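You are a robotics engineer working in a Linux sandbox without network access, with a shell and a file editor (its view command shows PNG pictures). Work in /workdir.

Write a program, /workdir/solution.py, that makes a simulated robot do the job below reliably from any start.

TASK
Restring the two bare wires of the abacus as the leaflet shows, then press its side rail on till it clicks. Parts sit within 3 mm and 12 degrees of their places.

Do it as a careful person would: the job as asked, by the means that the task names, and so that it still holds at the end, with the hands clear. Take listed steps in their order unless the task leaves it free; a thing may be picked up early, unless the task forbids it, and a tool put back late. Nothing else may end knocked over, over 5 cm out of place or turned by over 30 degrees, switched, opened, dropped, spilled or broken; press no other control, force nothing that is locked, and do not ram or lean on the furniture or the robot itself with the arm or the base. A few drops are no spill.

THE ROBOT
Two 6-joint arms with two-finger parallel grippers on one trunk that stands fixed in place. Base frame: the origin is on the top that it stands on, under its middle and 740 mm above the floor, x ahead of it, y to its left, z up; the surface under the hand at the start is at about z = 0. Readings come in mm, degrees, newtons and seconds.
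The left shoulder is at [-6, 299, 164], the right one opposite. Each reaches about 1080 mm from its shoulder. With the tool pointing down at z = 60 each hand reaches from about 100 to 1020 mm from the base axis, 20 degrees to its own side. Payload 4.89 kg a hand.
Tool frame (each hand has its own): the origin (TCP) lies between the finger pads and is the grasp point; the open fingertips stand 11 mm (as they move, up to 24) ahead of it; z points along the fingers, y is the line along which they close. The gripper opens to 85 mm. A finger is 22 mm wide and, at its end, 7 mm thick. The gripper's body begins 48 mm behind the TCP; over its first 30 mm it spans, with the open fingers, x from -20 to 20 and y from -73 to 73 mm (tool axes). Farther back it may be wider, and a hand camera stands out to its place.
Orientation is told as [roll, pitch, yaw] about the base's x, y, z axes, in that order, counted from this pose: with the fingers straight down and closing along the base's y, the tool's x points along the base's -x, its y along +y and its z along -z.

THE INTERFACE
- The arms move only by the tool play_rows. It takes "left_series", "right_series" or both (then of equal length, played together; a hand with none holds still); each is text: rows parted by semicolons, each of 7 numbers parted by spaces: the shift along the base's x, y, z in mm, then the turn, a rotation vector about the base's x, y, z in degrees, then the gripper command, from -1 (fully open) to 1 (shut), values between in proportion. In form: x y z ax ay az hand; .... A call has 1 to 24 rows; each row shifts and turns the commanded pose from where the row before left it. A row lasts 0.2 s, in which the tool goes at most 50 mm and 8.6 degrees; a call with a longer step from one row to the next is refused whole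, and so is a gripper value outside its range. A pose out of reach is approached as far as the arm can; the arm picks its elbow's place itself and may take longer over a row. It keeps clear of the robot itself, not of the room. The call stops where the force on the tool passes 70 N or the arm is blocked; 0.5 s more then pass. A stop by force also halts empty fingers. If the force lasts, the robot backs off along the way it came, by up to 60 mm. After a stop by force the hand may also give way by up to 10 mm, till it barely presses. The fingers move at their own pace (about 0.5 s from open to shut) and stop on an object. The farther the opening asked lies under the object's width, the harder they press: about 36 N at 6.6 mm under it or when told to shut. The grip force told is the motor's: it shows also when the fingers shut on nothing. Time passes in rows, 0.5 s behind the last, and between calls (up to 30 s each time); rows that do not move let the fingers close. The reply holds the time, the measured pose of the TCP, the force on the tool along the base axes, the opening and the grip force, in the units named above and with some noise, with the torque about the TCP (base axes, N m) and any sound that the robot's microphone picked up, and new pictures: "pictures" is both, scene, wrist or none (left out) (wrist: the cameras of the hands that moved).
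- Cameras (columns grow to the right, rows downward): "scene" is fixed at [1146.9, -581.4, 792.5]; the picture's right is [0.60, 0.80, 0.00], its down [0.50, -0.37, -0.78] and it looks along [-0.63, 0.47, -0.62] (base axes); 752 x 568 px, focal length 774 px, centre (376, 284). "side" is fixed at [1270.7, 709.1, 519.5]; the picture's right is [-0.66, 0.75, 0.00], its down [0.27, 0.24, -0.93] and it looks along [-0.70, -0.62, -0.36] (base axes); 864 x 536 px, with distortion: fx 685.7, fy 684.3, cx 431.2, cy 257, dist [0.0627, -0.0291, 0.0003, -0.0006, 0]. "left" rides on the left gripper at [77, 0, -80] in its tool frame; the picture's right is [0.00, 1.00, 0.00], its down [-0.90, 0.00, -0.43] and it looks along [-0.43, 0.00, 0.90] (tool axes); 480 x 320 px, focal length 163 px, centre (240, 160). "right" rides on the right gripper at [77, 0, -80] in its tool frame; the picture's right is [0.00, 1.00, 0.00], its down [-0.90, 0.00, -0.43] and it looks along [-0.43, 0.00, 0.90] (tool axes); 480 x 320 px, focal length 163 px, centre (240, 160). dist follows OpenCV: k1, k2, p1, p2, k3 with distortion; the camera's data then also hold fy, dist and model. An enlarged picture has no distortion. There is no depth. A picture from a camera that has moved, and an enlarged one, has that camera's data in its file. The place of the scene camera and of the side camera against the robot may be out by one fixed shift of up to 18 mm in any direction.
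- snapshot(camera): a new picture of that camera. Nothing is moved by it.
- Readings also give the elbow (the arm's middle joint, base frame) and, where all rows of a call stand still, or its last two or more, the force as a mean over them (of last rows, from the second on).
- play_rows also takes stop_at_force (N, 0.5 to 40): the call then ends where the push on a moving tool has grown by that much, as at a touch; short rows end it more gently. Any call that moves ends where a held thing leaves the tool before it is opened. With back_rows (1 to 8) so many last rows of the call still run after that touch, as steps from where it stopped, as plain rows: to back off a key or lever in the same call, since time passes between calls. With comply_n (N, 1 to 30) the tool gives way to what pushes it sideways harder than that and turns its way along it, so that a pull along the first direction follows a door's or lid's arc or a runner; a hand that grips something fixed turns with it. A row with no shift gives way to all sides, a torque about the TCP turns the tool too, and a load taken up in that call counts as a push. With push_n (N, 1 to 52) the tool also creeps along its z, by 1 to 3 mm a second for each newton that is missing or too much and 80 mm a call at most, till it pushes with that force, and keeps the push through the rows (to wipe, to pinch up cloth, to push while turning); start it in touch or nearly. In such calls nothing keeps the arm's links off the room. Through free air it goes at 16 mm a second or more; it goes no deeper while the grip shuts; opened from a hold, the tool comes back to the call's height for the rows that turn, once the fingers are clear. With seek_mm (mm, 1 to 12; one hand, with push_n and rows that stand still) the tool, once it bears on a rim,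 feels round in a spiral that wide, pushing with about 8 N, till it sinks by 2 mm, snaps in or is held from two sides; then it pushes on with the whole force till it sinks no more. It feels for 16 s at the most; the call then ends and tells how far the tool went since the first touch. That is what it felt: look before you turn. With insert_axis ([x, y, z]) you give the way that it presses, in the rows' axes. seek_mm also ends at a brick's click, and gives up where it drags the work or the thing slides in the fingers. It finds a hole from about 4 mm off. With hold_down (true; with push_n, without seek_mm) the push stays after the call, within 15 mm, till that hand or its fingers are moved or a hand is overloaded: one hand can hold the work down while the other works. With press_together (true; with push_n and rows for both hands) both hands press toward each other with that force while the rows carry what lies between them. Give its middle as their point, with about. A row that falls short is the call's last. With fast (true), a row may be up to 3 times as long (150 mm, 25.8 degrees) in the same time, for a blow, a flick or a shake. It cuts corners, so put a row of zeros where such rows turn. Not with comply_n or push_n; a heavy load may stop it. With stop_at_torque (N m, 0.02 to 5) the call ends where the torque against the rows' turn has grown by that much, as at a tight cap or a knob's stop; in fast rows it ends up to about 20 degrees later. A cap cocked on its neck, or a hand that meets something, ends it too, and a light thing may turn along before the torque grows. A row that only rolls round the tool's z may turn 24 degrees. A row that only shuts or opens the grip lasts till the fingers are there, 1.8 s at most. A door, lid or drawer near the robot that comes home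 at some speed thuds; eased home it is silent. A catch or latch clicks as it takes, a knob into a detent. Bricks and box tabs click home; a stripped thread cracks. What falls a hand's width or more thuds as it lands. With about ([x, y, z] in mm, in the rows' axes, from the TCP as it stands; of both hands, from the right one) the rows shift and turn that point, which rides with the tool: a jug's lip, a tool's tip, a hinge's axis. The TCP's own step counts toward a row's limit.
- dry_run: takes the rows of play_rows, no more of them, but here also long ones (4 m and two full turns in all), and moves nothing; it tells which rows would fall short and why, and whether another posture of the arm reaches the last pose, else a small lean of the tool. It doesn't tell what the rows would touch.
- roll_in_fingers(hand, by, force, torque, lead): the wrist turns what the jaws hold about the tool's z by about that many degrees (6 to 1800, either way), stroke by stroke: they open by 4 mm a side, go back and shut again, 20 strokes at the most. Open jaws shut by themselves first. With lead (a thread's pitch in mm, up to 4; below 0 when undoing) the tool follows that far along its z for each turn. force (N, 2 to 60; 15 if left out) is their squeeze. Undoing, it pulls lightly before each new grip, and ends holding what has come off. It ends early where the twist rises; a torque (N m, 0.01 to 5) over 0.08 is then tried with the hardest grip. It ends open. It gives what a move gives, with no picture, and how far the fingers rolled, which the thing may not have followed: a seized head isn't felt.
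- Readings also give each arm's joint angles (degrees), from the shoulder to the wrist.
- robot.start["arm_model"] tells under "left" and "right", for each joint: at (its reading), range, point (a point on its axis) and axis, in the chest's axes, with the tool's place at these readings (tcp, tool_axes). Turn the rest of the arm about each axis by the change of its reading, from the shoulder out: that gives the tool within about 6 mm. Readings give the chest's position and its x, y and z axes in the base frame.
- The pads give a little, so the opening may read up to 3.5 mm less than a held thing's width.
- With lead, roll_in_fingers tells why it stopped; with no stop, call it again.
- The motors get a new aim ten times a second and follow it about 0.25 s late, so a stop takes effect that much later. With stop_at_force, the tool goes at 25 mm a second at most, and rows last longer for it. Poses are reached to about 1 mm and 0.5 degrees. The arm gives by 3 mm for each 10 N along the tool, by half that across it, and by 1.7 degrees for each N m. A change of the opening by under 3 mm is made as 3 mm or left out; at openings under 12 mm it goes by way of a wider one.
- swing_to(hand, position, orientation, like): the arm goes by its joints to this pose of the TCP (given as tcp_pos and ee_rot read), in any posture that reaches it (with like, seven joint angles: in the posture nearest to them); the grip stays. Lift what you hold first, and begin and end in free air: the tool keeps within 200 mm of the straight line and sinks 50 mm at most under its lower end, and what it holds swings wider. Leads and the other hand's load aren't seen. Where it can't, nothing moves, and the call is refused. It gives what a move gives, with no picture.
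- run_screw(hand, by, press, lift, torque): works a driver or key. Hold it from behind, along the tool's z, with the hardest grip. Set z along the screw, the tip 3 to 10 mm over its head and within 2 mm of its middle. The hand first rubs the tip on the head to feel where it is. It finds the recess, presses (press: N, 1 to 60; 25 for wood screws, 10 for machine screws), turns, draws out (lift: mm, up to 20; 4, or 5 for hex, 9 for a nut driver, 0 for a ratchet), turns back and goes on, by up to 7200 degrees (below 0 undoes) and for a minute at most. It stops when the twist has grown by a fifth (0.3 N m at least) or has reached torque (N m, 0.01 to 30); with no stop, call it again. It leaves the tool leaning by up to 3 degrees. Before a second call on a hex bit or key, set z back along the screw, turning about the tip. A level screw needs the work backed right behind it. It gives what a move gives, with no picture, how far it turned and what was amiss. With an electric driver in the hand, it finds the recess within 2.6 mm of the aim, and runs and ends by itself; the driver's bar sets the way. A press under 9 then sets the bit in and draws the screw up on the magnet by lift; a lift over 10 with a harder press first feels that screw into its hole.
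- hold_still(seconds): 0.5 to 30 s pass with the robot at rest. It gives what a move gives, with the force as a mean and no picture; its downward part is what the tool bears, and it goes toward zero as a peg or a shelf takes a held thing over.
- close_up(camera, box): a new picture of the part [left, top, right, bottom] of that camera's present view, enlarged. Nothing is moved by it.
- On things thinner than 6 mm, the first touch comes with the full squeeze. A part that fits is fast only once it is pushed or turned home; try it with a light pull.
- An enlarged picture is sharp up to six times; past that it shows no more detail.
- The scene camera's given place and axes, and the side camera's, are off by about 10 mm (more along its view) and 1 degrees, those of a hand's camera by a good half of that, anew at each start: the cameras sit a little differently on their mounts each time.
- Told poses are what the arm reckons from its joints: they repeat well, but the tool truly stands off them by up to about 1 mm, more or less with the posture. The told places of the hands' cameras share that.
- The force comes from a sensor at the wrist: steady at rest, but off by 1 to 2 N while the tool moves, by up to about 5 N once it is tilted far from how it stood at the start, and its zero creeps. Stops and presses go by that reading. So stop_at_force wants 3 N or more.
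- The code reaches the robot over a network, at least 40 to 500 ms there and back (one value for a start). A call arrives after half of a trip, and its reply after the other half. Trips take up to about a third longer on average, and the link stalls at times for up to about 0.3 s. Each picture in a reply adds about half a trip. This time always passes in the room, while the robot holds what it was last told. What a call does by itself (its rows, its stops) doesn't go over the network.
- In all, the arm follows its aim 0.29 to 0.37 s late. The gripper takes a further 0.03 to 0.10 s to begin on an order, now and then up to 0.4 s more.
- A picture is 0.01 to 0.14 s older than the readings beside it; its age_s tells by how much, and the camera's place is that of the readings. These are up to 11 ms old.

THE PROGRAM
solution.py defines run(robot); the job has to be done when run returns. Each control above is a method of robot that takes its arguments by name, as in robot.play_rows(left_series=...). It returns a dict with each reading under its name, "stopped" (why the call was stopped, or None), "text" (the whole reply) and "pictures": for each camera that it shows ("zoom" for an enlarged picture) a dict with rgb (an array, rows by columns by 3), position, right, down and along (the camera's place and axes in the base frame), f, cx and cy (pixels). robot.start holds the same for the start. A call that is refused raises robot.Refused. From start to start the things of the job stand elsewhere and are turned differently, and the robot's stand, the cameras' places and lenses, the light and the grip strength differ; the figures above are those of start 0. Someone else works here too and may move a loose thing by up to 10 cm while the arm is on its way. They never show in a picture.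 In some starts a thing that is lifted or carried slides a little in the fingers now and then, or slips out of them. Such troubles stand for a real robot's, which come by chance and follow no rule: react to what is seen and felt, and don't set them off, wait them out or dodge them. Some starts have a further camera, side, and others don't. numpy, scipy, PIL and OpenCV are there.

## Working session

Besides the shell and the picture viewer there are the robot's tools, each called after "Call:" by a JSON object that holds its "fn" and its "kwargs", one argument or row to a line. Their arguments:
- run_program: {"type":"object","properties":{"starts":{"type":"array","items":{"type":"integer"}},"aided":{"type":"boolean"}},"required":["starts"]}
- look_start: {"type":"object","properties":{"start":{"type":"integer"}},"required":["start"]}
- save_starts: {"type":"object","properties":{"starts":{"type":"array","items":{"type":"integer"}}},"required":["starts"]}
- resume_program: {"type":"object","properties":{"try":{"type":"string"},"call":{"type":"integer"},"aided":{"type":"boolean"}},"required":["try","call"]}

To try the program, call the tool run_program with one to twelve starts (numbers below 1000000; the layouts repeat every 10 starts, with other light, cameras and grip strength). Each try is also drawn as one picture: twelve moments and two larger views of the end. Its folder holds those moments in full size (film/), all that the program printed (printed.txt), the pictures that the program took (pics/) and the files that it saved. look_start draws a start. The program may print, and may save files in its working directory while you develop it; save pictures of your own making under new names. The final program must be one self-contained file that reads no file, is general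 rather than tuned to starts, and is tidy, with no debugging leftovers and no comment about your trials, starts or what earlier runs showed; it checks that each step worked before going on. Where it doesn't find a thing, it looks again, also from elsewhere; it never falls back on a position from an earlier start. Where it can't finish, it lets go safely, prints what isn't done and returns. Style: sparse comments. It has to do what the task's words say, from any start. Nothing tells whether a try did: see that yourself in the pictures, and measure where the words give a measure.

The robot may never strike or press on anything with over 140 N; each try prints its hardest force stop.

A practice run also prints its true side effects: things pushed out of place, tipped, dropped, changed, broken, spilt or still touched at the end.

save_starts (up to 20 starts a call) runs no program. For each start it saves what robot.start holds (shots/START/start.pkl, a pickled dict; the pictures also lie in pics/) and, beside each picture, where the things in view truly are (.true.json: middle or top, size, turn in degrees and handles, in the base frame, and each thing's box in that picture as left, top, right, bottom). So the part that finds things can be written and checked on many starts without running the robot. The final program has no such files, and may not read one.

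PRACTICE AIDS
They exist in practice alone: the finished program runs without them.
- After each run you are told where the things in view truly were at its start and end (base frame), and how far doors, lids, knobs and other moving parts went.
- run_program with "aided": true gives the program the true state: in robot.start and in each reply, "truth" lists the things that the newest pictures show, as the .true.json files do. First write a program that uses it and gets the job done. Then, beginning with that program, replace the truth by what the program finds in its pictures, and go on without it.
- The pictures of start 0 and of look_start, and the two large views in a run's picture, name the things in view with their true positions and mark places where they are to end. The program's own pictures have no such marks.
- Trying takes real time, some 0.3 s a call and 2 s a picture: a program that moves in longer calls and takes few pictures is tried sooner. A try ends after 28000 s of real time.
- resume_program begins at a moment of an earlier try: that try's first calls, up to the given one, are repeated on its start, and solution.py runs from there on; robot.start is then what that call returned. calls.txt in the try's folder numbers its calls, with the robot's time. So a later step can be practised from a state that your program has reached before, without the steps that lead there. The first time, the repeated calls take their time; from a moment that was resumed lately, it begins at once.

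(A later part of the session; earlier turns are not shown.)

View /workdir/v/a.png

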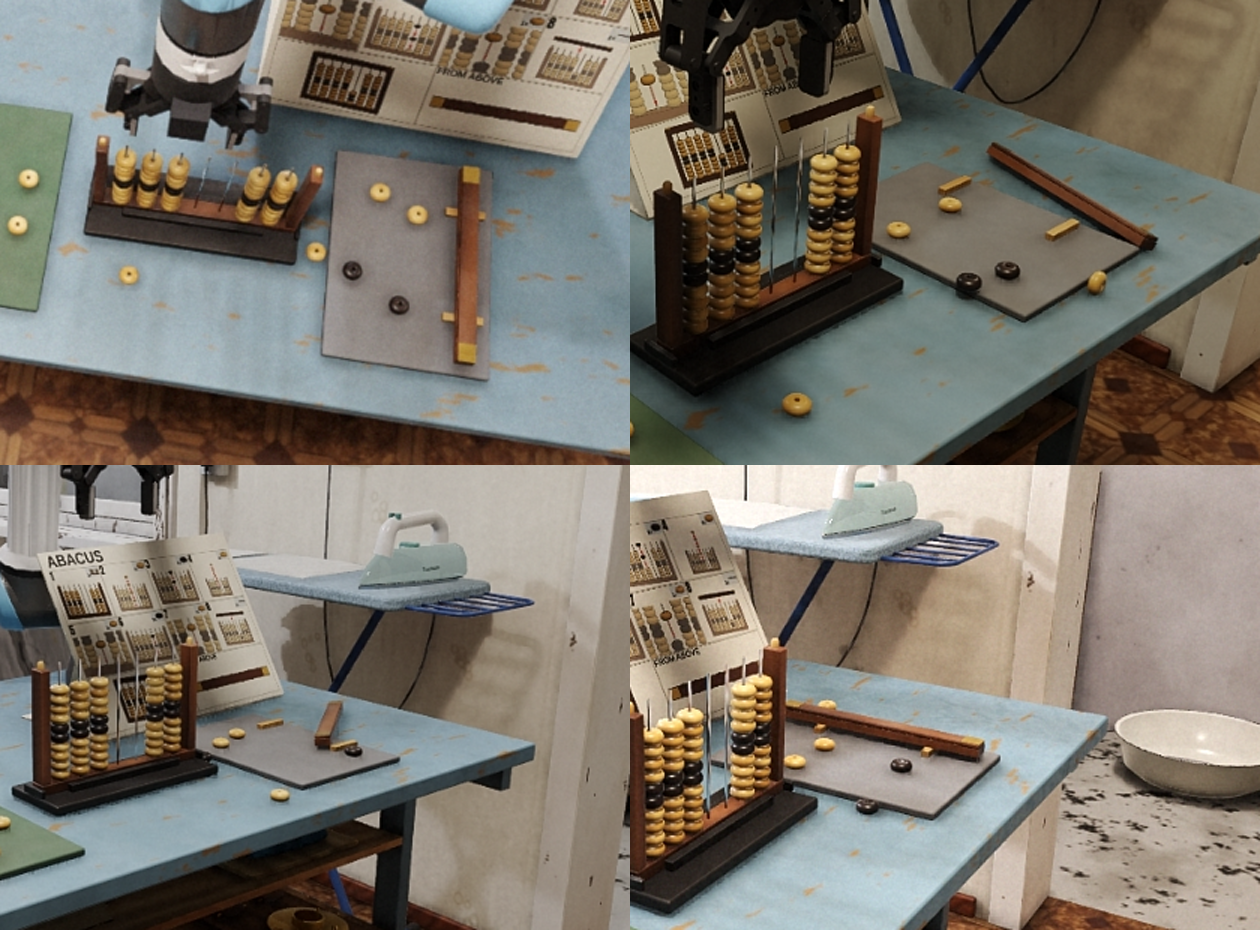

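```bash
cd /workdir && ls && wc -l src/* && cat build.py ed.py
```

```text
build.py
calls.py
data.py
devlib.py
ed.py
flip.py
held.py
lib.py
m11.pkl
mont.py
mounts.pkl
mounts2.pkl
odd.py
pics
probe.py
rec.py
resume.py
runs
shots
slips.py
solution.py
src
start0
stats.py
sv.py
t_bead.py
t_cal.py
t_col.py
t_fine.py
t_leaf.py
t_map.py
t_mos.py
t_plan.py
t_rail.py
t_shape.py
t_v.py
v
  150 src/10_geom.py
   98 src/15_hand.py
   68 src/20_edges.py
   76 src/30_beads.py
   35 src/35_frame.py
   73 src/36_solids.py
  115 src/37_rail.py
  146 src/40_map.py
  167 src/50_plan.py
  508 src/60_job.py
 1436 total
import glob,sys
s='\n\n'.join(open(f).read().strip('\n')+'\n' for f in sorted(glob.glob('src/*.py')))
open('lib.py','w').write(s)
if len(sys.argv)>1:
    open('solution.py','w').write(s+''.join('\n\n'+open(f).read() for f in sys.argv[1:] if f!='final'))
def sub(f,a,b):
    import glob
    f=glob.glob(f'src/{f}*')[0]
    s=open(f).read(); assert s.count(a)==1,(f,a,s.count(a)); open(f,'w').write(s.replace(a,b))
```

```bash
cd /workdir && cat src/10_geom.py src/15_hand.py
```

```text
"""Restrings the two bare wires of the abacus and presses its side rail on.

Lengths are in mm and angles in degrees, in the base frame unless said otherwise.
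"""
import itertools
import math

import cv2
import numpy as np
from scipy import ndimage
from scipy.optimize import least_squares
from scipy.spatial.transform import Rotation

UP = np.array([0.0, 0.0, 1.0])
TOOL_DOWN = np.diag([-1.0, 1.0, -1.0])
CAMERA_AT = np.array([77.0, 0.0, -80.0])
CAMERA_FOCUS = 163.0
CAMERA_AXES = np.array([[0.0, -0.9023, -0.4311], [1.0, 0.0, 0.0], [0.0, -0.4311, 0.9023]])


def vec(*values):
    return np.array(values, float)


def unit(v):
    return v / np.maximum(np.linalg.norm(v, axis=-1, keepdims=True), 1e-9)


def norm(v):
    return np.linalg.norm(v, axis=-1)


def turn(rotvec):
    return cv2.Rodrigues(np.radians(np.asarray(rotvec, float)))[0]


def rotvec_of(matrix):
    return Rotation.from_matrix(matrix).as_rotvec(degrees=True)


def spin(yaw):
    return turn(UP * yaw)


def tool_axes(yaw, pitch=0.0):
    return spin(yaw) @ turn([0, pitch, 0]) @ TOOL_DOWN


def heading(v):
    return math.degrees(math.atan2(v[1], v[0]))


def wrap(angle, period=360.0):
    return (angle + period / 2) % period - period / 2


def angle_between(a, b):
    return math.degrees(math.acos(np.clip(unit(a) @ unit(b), -1, 1)))


def upright(axis):
    """The least turn that makes the axis vertical."""
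    axis = axis if axis[2] >= 0 else -axis
    return turn(unit(np.cross(axis, UP)) * angle_between(axis, UP))


def grid(*ranges):
    return np.stack(np.meshgrid(*ranges, indexing="ij"), -1).reshape(-1, len(ranges)).astype(float)


class View:
    """A picture with its camera; mount corrects the camera's told turn and place."""

    def __init__(self, picture, mount=None):
        self.rgb = np.asarray(picture["rgb"], np.float32)
        self.f = float(picture["f"])
        self.centre = vec(picture["cx"], picture["cy"])
        self.told_pos = np.asarray(picture["position"], float)
        axes = np.column_stack([picture["right"], picture["down"], picture["along"]])
        self.told_axes = Rotation.from_matrix(axes).as_matrix()
        self.correct(np.zeros(6) if mount is None else mount)

    def correct(self, mount):
        self.axes = self.told_axes @ turn(mount[:3])
        self.pos = self.told_pos + self.told_axes @ mount[3:]

    def project(self, points):
        local = (np.asarray(points, float) - self.pos) @ self.axes
        return self.centre - 0.5 + self.f * local[..., :2] / np.maximum(local[..., 2:], 1e-3)

    def rays(self, pixels):
        flat = (np.asarray(pixels, float) + 0.5 - self.centre) / self.f
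        return unit(np.concatenate([flat, np.ones_like(flat[..., :1])], -1) @ self.axes.T)

    def on_level(self, pixels, z):
        rays = self.rays(pixels)
        return self.pos + rays * ((z - self.pos[2]) / np.minimum(rays[..., 2:], -1e-3))

    def sample(self, pixels, image=None):
        """Picture values at the pixels, NaN outside the picture."""
        image = self.rgb if image is None else image
        flat = np.clip(pixels.reshape(-1, 2), -9, 9999).astype(np.float32)
        flat = np.pad(flat, ((0, -len(flat) % 1024), (0, 0))).reshape(-1, 1024, 2)
        values = cv2.remap(image, flat, None, cv2.INTER_LINEAR, borderValue=(np.nan,) * 4)
        values = values.reshape((-1,) + image.shape[2:])[:pixels.size // 2]
        return values.reshape(pixels.shape[:-1] + image.shape[2:])

    def colours(self, points, image=None):
        return self.sample(self.project(points), image)


def calibrate(views):
    """The hand camera's mount error, from features matched between its pictures."""
    sift = cv2.SIFT_create(contrastThreshold=0.015)
    found = []
    for view in views:
        grey = cv2.cvtColor(view.rgb, cv2.COLOR_RGB2GRAY) + 0.5 * (view.rgb[..., 2] - view.rgb[..., 0])
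        grey = cv2.normalize(grey, None, 0, 255, cv2.NORM_MINMAX).astype(np.uint8)
        keys, descriptors = sift.detectAndCompute(grey, None)
        # OpenCV's SIFT reports its keypoints a quarter pixel too far right and down.
        found.append((np.array([k.pt for k in keys]) - 0.25, descriptors))
    pairs = []
    for i, j in itertools.combinations(range(len(views)), 2):
        if min(len(found[i][0]), len(found[j][0])) < 3:
            continue
        matches = cv2.BFMatcher().knnMatch(found[i][1], found[j][1], k=2)
        good = [m for m, second in matches if m.distance < 0.75 * second.distance]
        if good and norm(views[i].told_pos - views[j].told_pos) > 20:
            pairs.append((views[i], views[j], found[i][0][[m.queryIdx for m in good]],
                          found[j][0][[m.trainIdx for m in good]]))

    def misses(mount):
        for view in views:
            view.correct(mount)
        out = []
        for a, b, pixels_a, pixels_b in pairs:
            base = unit(b.pos - a.pos)
            across_a, across_b = np.cross(base, a.rays(pixels_a)), np.cross(base, b.rays(pixels_b))
            gap = np.sum(across_a * b.rays(pixels_b), -1)
            out.append(a.f * gap / np.hypot(norm(across_a), norm(across_b)))
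        return np.concatenate(out)

    mount = np.zeros(6)
    if not pairs:
        return mount, 0
    prior = vec(0.1, 0.1, 0.1, 0.02, 0.02, 0.02)
    for scale in (2.0, 0.7, 0.25):
        mount = least_squares(lambda m: np.append(misses(m), m * prior), mount,
                              loss="cauchy", f_scale=scale).x
    return mount, int(np.sum(np.abs(misses(mount)) < 0.4))
def split_axes(axes):
    """A tool orientation as its yaw and its lean from the vertical (a rotation vector)."""
    hinge = np.cross(-UP, axes[:, 2])
    lean = unit(hinge) * angle_between(-UP, axes[:, 2])
    return heading(-(turn(-lean) @ axes)[:, 0]), lean


def between_axes(first, last, share):
    """Goes round by way of yaw zero, so that the wrist stays clear of its ends."""
    (yaw_a, lean_a), (yaw_b, lean_b) = split_axes(first), split_axes(last)
    return turn(lean_a + share * (lean_b - lean_a)) @ tool_axes(yaw_a + share * (yaw_b - yaw_a))


class Hand:
    """One arm with its gripper and camera."""

    def __init__(self, robot, name):
        self.robot, self.name = robot, name
        self.model = {key: np.array(value, float) for key, value in robot.start["arm_model"][name].items()}
        self.chest = np.array(robot.start["chest position"], float)
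        self.base = self.chest + self.model["point"][0]
        self.mount = np.zeros(6)
        self.opening = 85.0
        self.read(robot.start)

    def read(self, reply):
        self.pos = np.array(reply[self.name + "_tcp_pos"], float)
        self.axes = Rotation.from_euler("xyz", reply[self.name + "_ee_rot"], degrees=True).as_matrix() @ TOOL_DOWN
        self.force = np.array(reply[self.name + "_ft_force"], float)
        self.width = reply[self.name + "_width"]
        self.stopped = reply["stopped"]
        self.heard = " ".join(line for line in reply["text"].splitlines() if line.startswith("heard"))

    def play(self, steps, **options):
        rows = ["%.3f %.3f %.3f %.3f %.3f %.3f %.4f" % (*step, 1 - self.opening / 42.5) for step in steps]
        self.read(self.robot.play_rows(**{self.name + "_series": ";".join(rows)}, **options))

    def move(self, pos=None, axes=None, opening=None, step=40.0, **options):
        """Goes straight from the measured pose to the given one; tells whether it got there."""
        pos = self.pos if pos is None else np.array(pos, float)
        axes = self.axes if axes is None else axes
        self.opening = self.opening if opening is None else opening
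        (yaw_a, lean_a), (yaw_b, lean_b) = split_axes(self.axes), split_axes(axes)
        shift = pos - self.pos
        count = math.ceil(max(1, norm(shift) / step, (abs(yaw_b - yaw_a) + norm(lean_b - lean_a)) / 8))
        poses = [between_axes(self.axes, axes, k / count) for k in range(count + 1)]
        steps = [(*shift / count, *rotvec_of(b @ a.T)) for a, b in zip(poses, poses[1:])]
        for first in range(0, count, 24):
            self.play(steps[first:first + 24], **options)
            if self.stopped:
                return False
        return norm(self.pos - pos) < 6 and self.holds(axes)

    def holds(self, axes):
        return norm(rotvec_of(self.axes @ axes.T)) < 3

    def zoom(self, box):
        reply = self.robot.close_up(camera=self.name, box=[int(round(side)) for side in box])
        return View(reply["pictures"]["zoom"], self.mount)

    def look_around(self):
        """All that the camera sees beyond the fingers, in two halves."""
        return [self.zoom([left, 0, left + 279, 186]) for left in (0, 201)]

    def look_at(self, point, span):
        """An enlarged picture that is span wide at the point."""
        told = self.axes @ CAMERA_AXES
        local = (point - self.pos - self.axes @ CAMERA_AT - told @ self.mount[3:]) @ told @ turn(self.mount[:3])
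        scale = CAMERA_FOCUS / max(local[2], 10)
        size = np.clip(scale * span, 81, 480) * vec(1, 2 / 3)
        corner = np.clip(vec(240, 160) + scale * local[:2] - size / 2, 0, vec(480, 320) - size)
        return self.zoom([*corner, *(corner + size)])

    def chain(self, angles):
        """Joint points and axes, and the tool's place and axes, at these joint angles."""
        turned, shifted, points, axes = np.eye(3), self.chest, [], []
        for point, axis, change in zip(self.model["point"], self.model["axis"], angles - self.model["at"]):
            points.append(turned @ point + shifted)
            axes.append(turned @ axis)
            turned = turned @ turn(axis * change)
            shifted = points[-1] - turned @ point
        return np.array(points), np.array(axes), turned @ self.model["tcp"] + shifted, turned @ self.model["tool_axes"].T

    def posture(self, pos, axes):
        """The joint points and axes with which the tool reaches the pose, or None."""
        if abs(split_axes(axes)[0]) > 172:
            return None
        angles = self.model["at"].copy()
        _, _, first_pos, first_axes = self.chain(angles)
        for share in np.minimum(np.arange(1, 13) / 8, 1):
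            points, joint_axes, at, at_axes = self.chain(angles)
            miss = np.append(first_pos + share * (pos - first_pos) - at,
                             5 * rotvec_of(between_axes(first_axes, axes, share) @ at_axes.T))
            jacobian = np.hstack([np.radians(np.cross(joint_axes, at - points)), 5 * joint_axes])
            angles += np.linalg.solve(jacobian @ jacobian.T + 0.02 * np.eye(7), jacobian @ miss)
        low, high = self.model["range"].T
        margin = np.minimum(angles - low, high - angles)[high > low]
        return (points, joint_axes) if norm(miss) < 1 and margin.min() > 8 else None
```

```bash
cd /workdir && cat src/20_edges.py src/30_beads.py src/35_frame.py src/36_solids.py src/37_rail.py
```

```text
def warmth(rgb):
    return np.log((rgb[..., 0] + 6) / (rgb[..., 2] + 6))


def redness(rgb):
    return np.log((rgb[..., 0] + 6) / (rgb[..., 1] + 6))


def brightness(rgb):
    return np.log(rgb.mean(-1) + 6)


def find_edges(view, points, normals, reach, cue):
    """Looks across an outline for its edge; cue scores the step from inner to outer colours."""
    pixels = view.project(points)
    across = unit(normals @ view.axes[:, :2])
    along = across[:, ::-1] * [1, -1]
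    offsets = np.arange(-reach - 1.5, reach + 1.51, 0.5)
    spots = pixels[:, None, None] + offsets[:, None, None] * across[:, None, None]
    profile = view.sample(spots + np.arange(-1.5, 2)[:, None] * along[:, None, None]).mean(2)
    profile = (profile[:, :-2] + 2 * profile[:, 1:-1] + profile[:, 2:]) / 4
    score = np.nan_to_num(cue(profile[:, :-2], profile[:, 2:]))
    offsets = offsets[2:-2]
    rows = np.arange(len(points))
    best = 1 + (score * np.exp(-0.4 * (offsets / reach) ** 2))[:, 1:-1].argmax(1)
    for _ in range(2):
        best = np.clip(best + score[rows[:, None], best[:, None] + [-1, 0, 1]].argmax(1) - 1, 1, len(offsets) - 2)
    before, peak, after = (score[rows, best + k] for k in (-1, 0, 1))
    shift = 0.25 * (after - before) / np.maximum(2 * peak - before - after, 1e-6)
    seen = np.isfinite(profile).all((1, 2))
    strength = np.where(seen & (peak >= before) & (peak >= after), np.maximum(peak, 0), 0)
    return pixels + (offsets[best] + np.clip(shift, -0.5, 0.5))[:, None] * across, across, strength, seen


def fit_outline(outlines, guess, spread, reaches, start=None):
    """Fits params so that outlines(params), a list of (view, points, normals, cue), lies on picture edges.

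    Returns the params and, for each outline, the share of it that was found on an edge.
    """
    guess, spread = np.asarray(guess, float), np.asarray(spread, float)
    params = guess if start is None else start

    def misses(p):
        return [np.sum((view.project(points) - edge[0]) * edge[1], 1)
                for (view, points, _, _), edge in zip(outlines(p), edges)]

    for reach in reaches:
        edges = [find_edges(view, points, normals, reach, cue) for view, points, normals, cue in outlines(params)]
        trust = np.minimum(np.concatenate([edge[2] for edge in edges]), 1)
        miss = np.concatenate(misses(params))
        slopes = np.column_stack([(np.concatenate(misses(params + nudge)) - miss) / 0.02
                                  for nudge in 0.02 * np.eye(len(params))])
        change = np.zeros(len(params))
        for scale in np.geomspace(reach, max(0.5, reach / 5), 10):
            weights = trust / (1 + ((miss + slopes @ change) / scale) ** 2) ** 1.5 / (2 + reach)
            change = np.linalg.solve(slopes.T * weights @ slopes + np.diag(spread ** -2),
                                     (guess - params) / spread ** 2 - slopes.T @ (weights * miss))
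        params = params + change
    shares = [np.sum((np.abs(miss) < 1.2) & (strength > 0.2)) / max(seen.sum(), len(seen) / 3)
              for miss, (_, _, strength, seen) in zip(misses(params), edges)]
    return params, np.array(shares)


def outline_strength(view, points, normals, cue, width=1.0):
    """The cue's mean over outlines, for many guesses at once (the last but one axis runs along an outline)."""
    pixels, across = view.project(points), width * unit(normals @ view.axes[:, :2])
    score = np.nan_to_num(cue(view.sample(pixels - across), view.sample(pixels + across)))
    return np.clip(score / 3, -0.3, 1).mean(-1)
BEAD_RADIUS, BEAD_HALF, BEAD_CORE = 12.25, 6.05, 5.0
ALL_ROUND, HELD_ARC = np.arange(0, 360, 5), np.r_[-48:49:3, 132:229:3]


def light_bead_cue(inner, outer):
    step = inner - outer
    return (step[..., 0] - step[..., 2]) / 12


def dark_bead_cue(inner, outer):
    return (brightness(outer) - brightness(inner) + 3 * (redness(inner) - redness(outer))) / 0.25


BEAD_CUES = {"light": light_bead_cue, "dark": dark_bead_cue}


def ring_around(view, centres, angles):
    """Directions square to the line of sight to each centre; angle 0 is upward in the room."""
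    sight = unit(np.reshape(centres, (-1, 1, 3)) - view.pos)
    side = unit(np.cross(sight, UP + 0.01 * view.axes[:, 1]))
    angles = np.radians(angles)[:, None]
    return np.cos(angles) * np.cross(side, sight) + np.sin(angles) * side, sight


def bead_outline(view, centres, axis, angles):
    """Points on the silhouettes of beads, and their outward normals."""
    ring, sight = ring_around(view, centres, angles)
    centres = np.reshape(centres, (-1, 1, 3))
    normals, bulge = ring, BEAD_RADIUS - BEAD_CORE
    for _ in range(2):
        rise = (normals @ axis)[..., None]
        flat = normals - rise * axis
        extent = np.hypot(bulge * norm(flat)[..., None], BEAD_HALF * rise)
        rim = BEAD_CORE * unit(flat) + (bulge ** 2 * flat + BEAD_HALF ** 2 * rise * axis) / extent
        sine = (np.sum(rim * normals, -1) / norm(centres - view.pos))[..., None]
        normals = ring * np.sqrt(1 - sine ** 2) - sine * sight
    return (centres + rim).reshape(-1, 3), normals.reshape(-1, 3)


def search_bead(views, colour, centres, axes, angles):
    """The centre and axis, out of those given, whose silhouette shows best in the views."""
    best = (-np.inf,)
    middle = centres.mean(0)
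    for axis in axes:
        score = 0.05 * axis[2] ** 4
        for view in views:
            points, normals = bead_outline(view, middle, axis, angles)
            score = score + outline_strength(view, points + (centres - middle)[:, None], normals,
                                             BEAD_CUES[colour], 2.5) / len(views)
        if score.max() > best[0]:
            best = score.max(), centres[score.argmax()], axis
    return best[1:]


def fit_bead(views, colour, centre, axis, spread, angles):
    """Refines a bead's centre and axis; also gives the least share of its outline that a view confirms."""
    hinges = np.linalg.svd(axis[None])[2][1:]

    def outlines(p):
        return [(view, *bead_outline(view, p[:3], turn(p[3:] @ hinges) @ axis, angles), BEAD_CUES[colour])
                for view in views]

    p, shares = fit_outline(outlines, [*centre, 0, 0], spread, (6, 4, 2, 2))
    return p[:3], turn(p[3:] @ hinges) @ axis, shares.min()


def locate_bead(views, colour, guess):
    """A loose bead's centre and axis, from a first view with the bead near guess and any further views."""
    axes = [UP] + [spin(yaw) @ turn([0, tilt, 0]) @ UP for tilt in (30, 50, 70, 90) for yaw in range(0, 360, 24)]
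    angles, steps = np.arange(0, 360, 10), np.arange(-15, 16, 1.5)
    centre, axis = search_bead(views[:1], colour, guess + grid(steps, steps, [0]), axes, angles)
    if len(views) > 1:
        sight = (views[0].pos - centre) / (views[0].pos - centre)[2]
        centres = grid([-1, 0, 1], [-1, 0, 1], np.arange(4, 40, 1.5) - centre[2]) @ np.array([(1, 0, 0), (0, 1, 0), sight])
        centre, axis = search_bead(views, colour, centre + centres, axes, angles)
    return fit_bead(views, colour, centre, axis, (3, 3, 3, 12, 12), ALL_ROUND)[:2]
WIRE_PITCH, WIRE_RADIUS, WIRE_TOP = 31.0, 1.45, 179.7
FULL_WIRES = (-3, -2, -1, 2, 3)
FIRST_BEAD, BEAD_PITCH, TOP_BEAD = 36.7, 11.9, 145.3
UPPER_ARC = np.r_[-92:-19:6, 20:93:6]


def place(pose, points):
    """Base coordinates of points given in the axes of a thing that stands at pose (x, y, z, yaw)."""
    return np.asarray(points, float) @ spin(pose[3]).T + pose[:3]


def on_wires(frame, wires, z):
    return place(frame, [(WIRE_PITCH * wire, 0, z) for wire in wires])


def facing(frame):
    """The tool's yaw with which the fingers close along the frame and the camera is on the robot's side."""
    return wrap(frame[3] - 90, 180)


def wire_cue(inner, outer):
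    return (outer[..., 2] - inner[..., 2]) / 12


def stack_outline(view, frame):
    return (view, *bead_outline(view, on_wires(frame, FULL_WIRES, TOP_BEAD), UP, UPPER_ARC), light_bead_cue)


def wire_outline(view, frame, wires):
    """The sides and the tips of the wires' upper ends."""
    tips = on_wires(frame, wires, WIRE_TOP - WIRE_RADIUS)
    normals, _ = ring_around(view, tips, np.r_[[-90] * 8, [90] * 8, -40:41:16])
    drop = np.r_[2:18:2, 2:18:2, [0] * 6][:, None]
    points = tips[:, None] - drop * UP + WIRE_RADIUS * normals
    return view, points.reshape(-1, 3), normals.reshape(-1, 3), wire_cue
STAND_TOP, MAT_TOP = 16.0, 10.0
MAT_HALF = (140.0, 100.0)
BLOCKS, BLOCK_HALF = ((-71, 65), (71, 65)), (5.0, 25.0)
RAIL_HALF = vec(128, 11, 7.5)


class Box:
    """An obstacle, swollen by radius, from which the gripper should keep the margin."""

    def __init__(self, centre, axes, half, margin, radius=0.0):
        self.centre, self.axes, self.half = np.asarray(centre, float), axes, np.asarray(half, float)
        self.margin, self.radius = margin, radius

    def corners(self):
        return self.centre + grid([-1, 1], [-1, 1], [-1, 1]) * self.half @ self.axes.T

    def distance(self, points, stretch=1.0):
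        """From the surface, below zero inside; heights count stretch times."""
        beyond = (np.abs((points - self.centre) @ self.axes) - self.half) * [1, 1, stretch]
        return norm(np.maximum(beyond, 0)) + np.minimum(beyond.max(-1), 0) - self.radius

    def cost(self, points):
        # Heights are known better than places, so they need only a third of the margin.
        gap = self.distance(points, 1 if self.radius else 3).min()
        return math.inf if gap < self.margin - 6.5 else 25 * max(0, 1 - gap / self.margin) ** 2


def standing_box(pose, x, y, half_x, half_y, top, margin):
    """A box that reaches from under the table top up to top."""
    return Box(place(pose, (x, y, top / 2 - 10)), spin(pose[3]), (half_x, half_y, top / 2 + 10), margin)


def frame_box(frame):
    return standing_box(frame, 0, 0, 129, 13, 184, 10)


def leaflet_box(pose):
    """The card, which leans back by 30 degrees."""
    axes = spin(pose[3]) @ turn([0, -30, 0])
    return Box(pose[:3] + axes @ vec(-3, 0, 148), axes, (4, 212, 150), 18)


def finger_tip(opening):
    """How far the fingertips stand ahead of the TCP."""
    return 57 * math.sqrt(1 - (opening / 114 - 0.098) ** 2) - 32.66


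def gripper_points(opening, tip):
    """Points that fill the gripper and its camera, in the tool's axes."""
    side = opening / 2
    parts = [((-11, side, tip - 20), (11, side + 7.5, tip), 4.5),
             ((-11, side, tip - 38), (11, side + 13, tip - 20), 9),
             ((-19.5, side, tip - 60), (19.5, side + 31, tip - 38), 13),
             ((-20, 0, -92), (20, 68, tip - 60), 15),
             ((-40, 0, -165), (40, 35, -78), 22),
             ((38, 0, -112), (97, 18, -68), 18),
             ((-60, 0, -135), (-38, 16, -95), 22)]
    points = np.concatenate([grid(*[np.linspace(a, b, 1 + math.ceil((b - a) / step)) for a, b in zip(low, high)])
                             for low, high, step in parts])
    return np.concatenate([points, points * [1, -1, 1]])


def arm_balls(hand, pos, axes):
    """Centres and radii of balls that cover the arm's links in this pose, or None where it is out of reach."""
    posture = hand.posture(pos, axes)
    if posture is None:
        return None
    (base, shoulder, _, elbow, wrist_a, wrist_b, _), joint_axes = posture
    aside = joint_axes[1] * ((shoulder - elbow) @ joint_axes[1])
    wrist_c = pos - 242 * axes[:, 2]
    links = [(base, shoulder + 0.15 * aside, 64), (shoulder, elbow + aside, 54), (elbow + aside, elbow, 62),
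             (elbow, wrist_a, 45), (wrist_a, wrist_b, 48), (wrist_b, wrist_c, 48), (wrist_c, pos - 130 * axes[:, 2], 44)]
    return np.concatenate([np.linspace([*a, radius], [*b, radius], 2 + int(norm(b - a) / 25)) for a, b, radius in links])
PLATE_HALF, PLATE_AT = vec(11, 10.1), 117.0
HOLES = ((121.0, 4.4), (93.0, 2.5))
RAIL_SEAT = 182.0


def brass_cue(inner, outer):
    step = inner - outer
    return (1.7 * step[..., 1] - 0.7 * step[..., 2]) / 15


def hole_cue(inner, outer):
    return np.log((outer[..., 0] + 6) / (inner[..., 0] + 6)) / 0.25


def face_outline(view, centre, axes, spots, outward):
    """Edge points, given in the rail's axes, and their outward normals as the view sees them."""
    points, outward = centre + spots @ axes.T, outward @ axes[:, :2].T
    normals = unit(np.cross(points - view.pos, np.cross(outward, axes[:, 2])))
    return view, points, normals * np.sign(np.sum(normals * outward, -1, keepdims=True))


def plate_outline(view, centre, axes, end):
    """The edges of the brass plate at one end (-1 or 1) of the rail's upper face."""
    outward = np.repeat([(1, 0), (-1, 0), (0, 1), (0, -1)], 9, 0)
    along = np.tile(np.linspace(-0.8, 0.8, 9), 4)[:, None] * outward[:, ::-1]
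    spots = (outward + along) * PLATE_HALF @ np.eye(2, 3) + [end * PLATE_AT, 0, RAIL_HALF[2]]
    return *face_outline(view, centre, axes, spots, outward), brass_cue


def hole_outline(view, centre, axes, end):
    """The rims of the two outermost holes at one end of the rail's lower face."""
    angles = np.radians(np.arange(0, 360, 20))
    ring = np.column_stack([np.cos(angles), np.sin(angles)])
    spots = np.concatenate([radius * ring @ np.eye(2, 3) + [end * at, 0, -RAIL_HALF[2]] for at, radius in HOLES])
    return *face_outline(view, centre, axes, spots, np.tile(ring, (len(HOLES), 1))), hole_cue


def marks_in(views, centre, axes):
    """Of views (view, end), those that face the plates or the holes, as (outline, view, end)."""
    fronts = [unit(view.pos - centre - end * PLATE_AT * axes[:, 0]) @ axes[:, 2] for view, end in views]
    return [(plate_outline if front > 0 else hole_outline, *shown) for front, shown in zip(fronts, views) if abs(front) > 0.17]


def search_marks(marks, centre, axes, shifts):
    """The shift, out of those given, with which the marks show best, and how well."""
    score = np.zeros(len(shifts))
    for outline, view, end in marks:
        _, points, normals, cue = outline(view, centre, axes, end)
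        score += outline_strength(view, points + shifts[:, None], normals, cue, 3.5)
    return shifts[score.argmax()], score.max()


def fit_rail(marks, centre, axes, spread, pivot=None):
    """Refines the rail's pose, turning it about the pivot; also gives the share of its marks that shows."""
    pivot = centre if pivot is None else pivot

    def pose(p):
        turned = turn(axes @ p[3:])
        return pivot + turned @ (centre - pivot) + axes @ p[:3], turned @ axes

    if not marks:
        return centre, axes, 0.0
    p, shares = fit_outline(lambda p: [outline(view, *pose(p), end) for outline, view, end in marks],
                            np.zeros(6), spread, (10, 6, 4, 2, 2))
    return *pose(p), shares.mean()


def rolled_axes(length, roll):
    across = unit(np.cross(UP, length))
    return np.column_stack([length, across, np.cross(length, across)]) @ turn([roll, 0, 0])


def rail_faces(axes, toward):
    """The rail's axes, rolled by quarter turns till z points most nearly toward, and its half sizes along them."""
    roll = max(range(0, 360, 90), key=lambda roll: axes @ turn([roll, 0, 0])[:, 2] @ toward)
    return axes @ turn([roll, 0, 0]), RAIL_HALF[[0, 2, 1]] if roll % 180 else RAIL_HALF


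def rail_width(axes):
    """How wide the rail is from above."""
    return 2 * np.abs(unit(np.cross(UP, axes[:, 0])) @ axes) @ RAIL_HALF


def locate_rail(views, centre, length):
    """The pose of the rail, on whichever face it lies, from views (view, end) of each end from two sides."""
    steps = np.arange(-15, 16, 1.5)
    shifts = grid(steps, steps, np.arange(-14, 33, 2))
    best = centre, rolled_axes(length, 0), 0.0
    for roll in sorted(range(-150, 181, 30), key=lambda roll: (roll % 90 > 0, roll % 180 > 0, abs(roll))):
        axes, ends = rolled_axes(length, roll), []
        for end in (-1, 1):
            marks = marks_in([shown for shown in views if shown[1] == end], centre, axes)
            ends.append(centre + end * PLATE_AT * length + search_marks(marks, centre, axes, shifts)[0])
        pose = np.mean(ends, 0), rolled_axes(unit(ends[1] - ends[0]), roll)
        for _ in range(2):
            marks = marks_in(views, *pose)
            *pose, share = fit_rail(marks, *pose, (3, 3, 3, 10, 3, 3))
        best = max(best, (*pose, share * len(marks) / len(views)), key=lambda fit: fit[2])
        if best[2] > 0.8:
            break
    return best


def locate_held_rail(view, centre, axes, pivot):
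    """The held rail's pose, from a view of its end 1; it may have slid, or turned about the pivot."""
    marks = [(plate_outline, view, 1)]
    shifts = grid(np.arange(-18, 18.1, 0.7), [-0.7, 0, 0.7], [0]) @ axes.T
    guesses = []
    for pitch in range(-16, 17, 4):
        turned = turn(pitch * axes[:, 1])
        moved = pivot + turned @ (centre - pivot)
        shift, score = search_marks(marks, moved, turned @ axes, shifts)
        guesses.append((score - abs(pitch) / 100, moved + shift, turned @ axes))
    _, centre, axes = max(guesses, key=lambda guess: guess[0])
    return fit_rail(marks, centre, axes, (3, 1, 2, 0.3, 0.7, 0.03), pivot)
```

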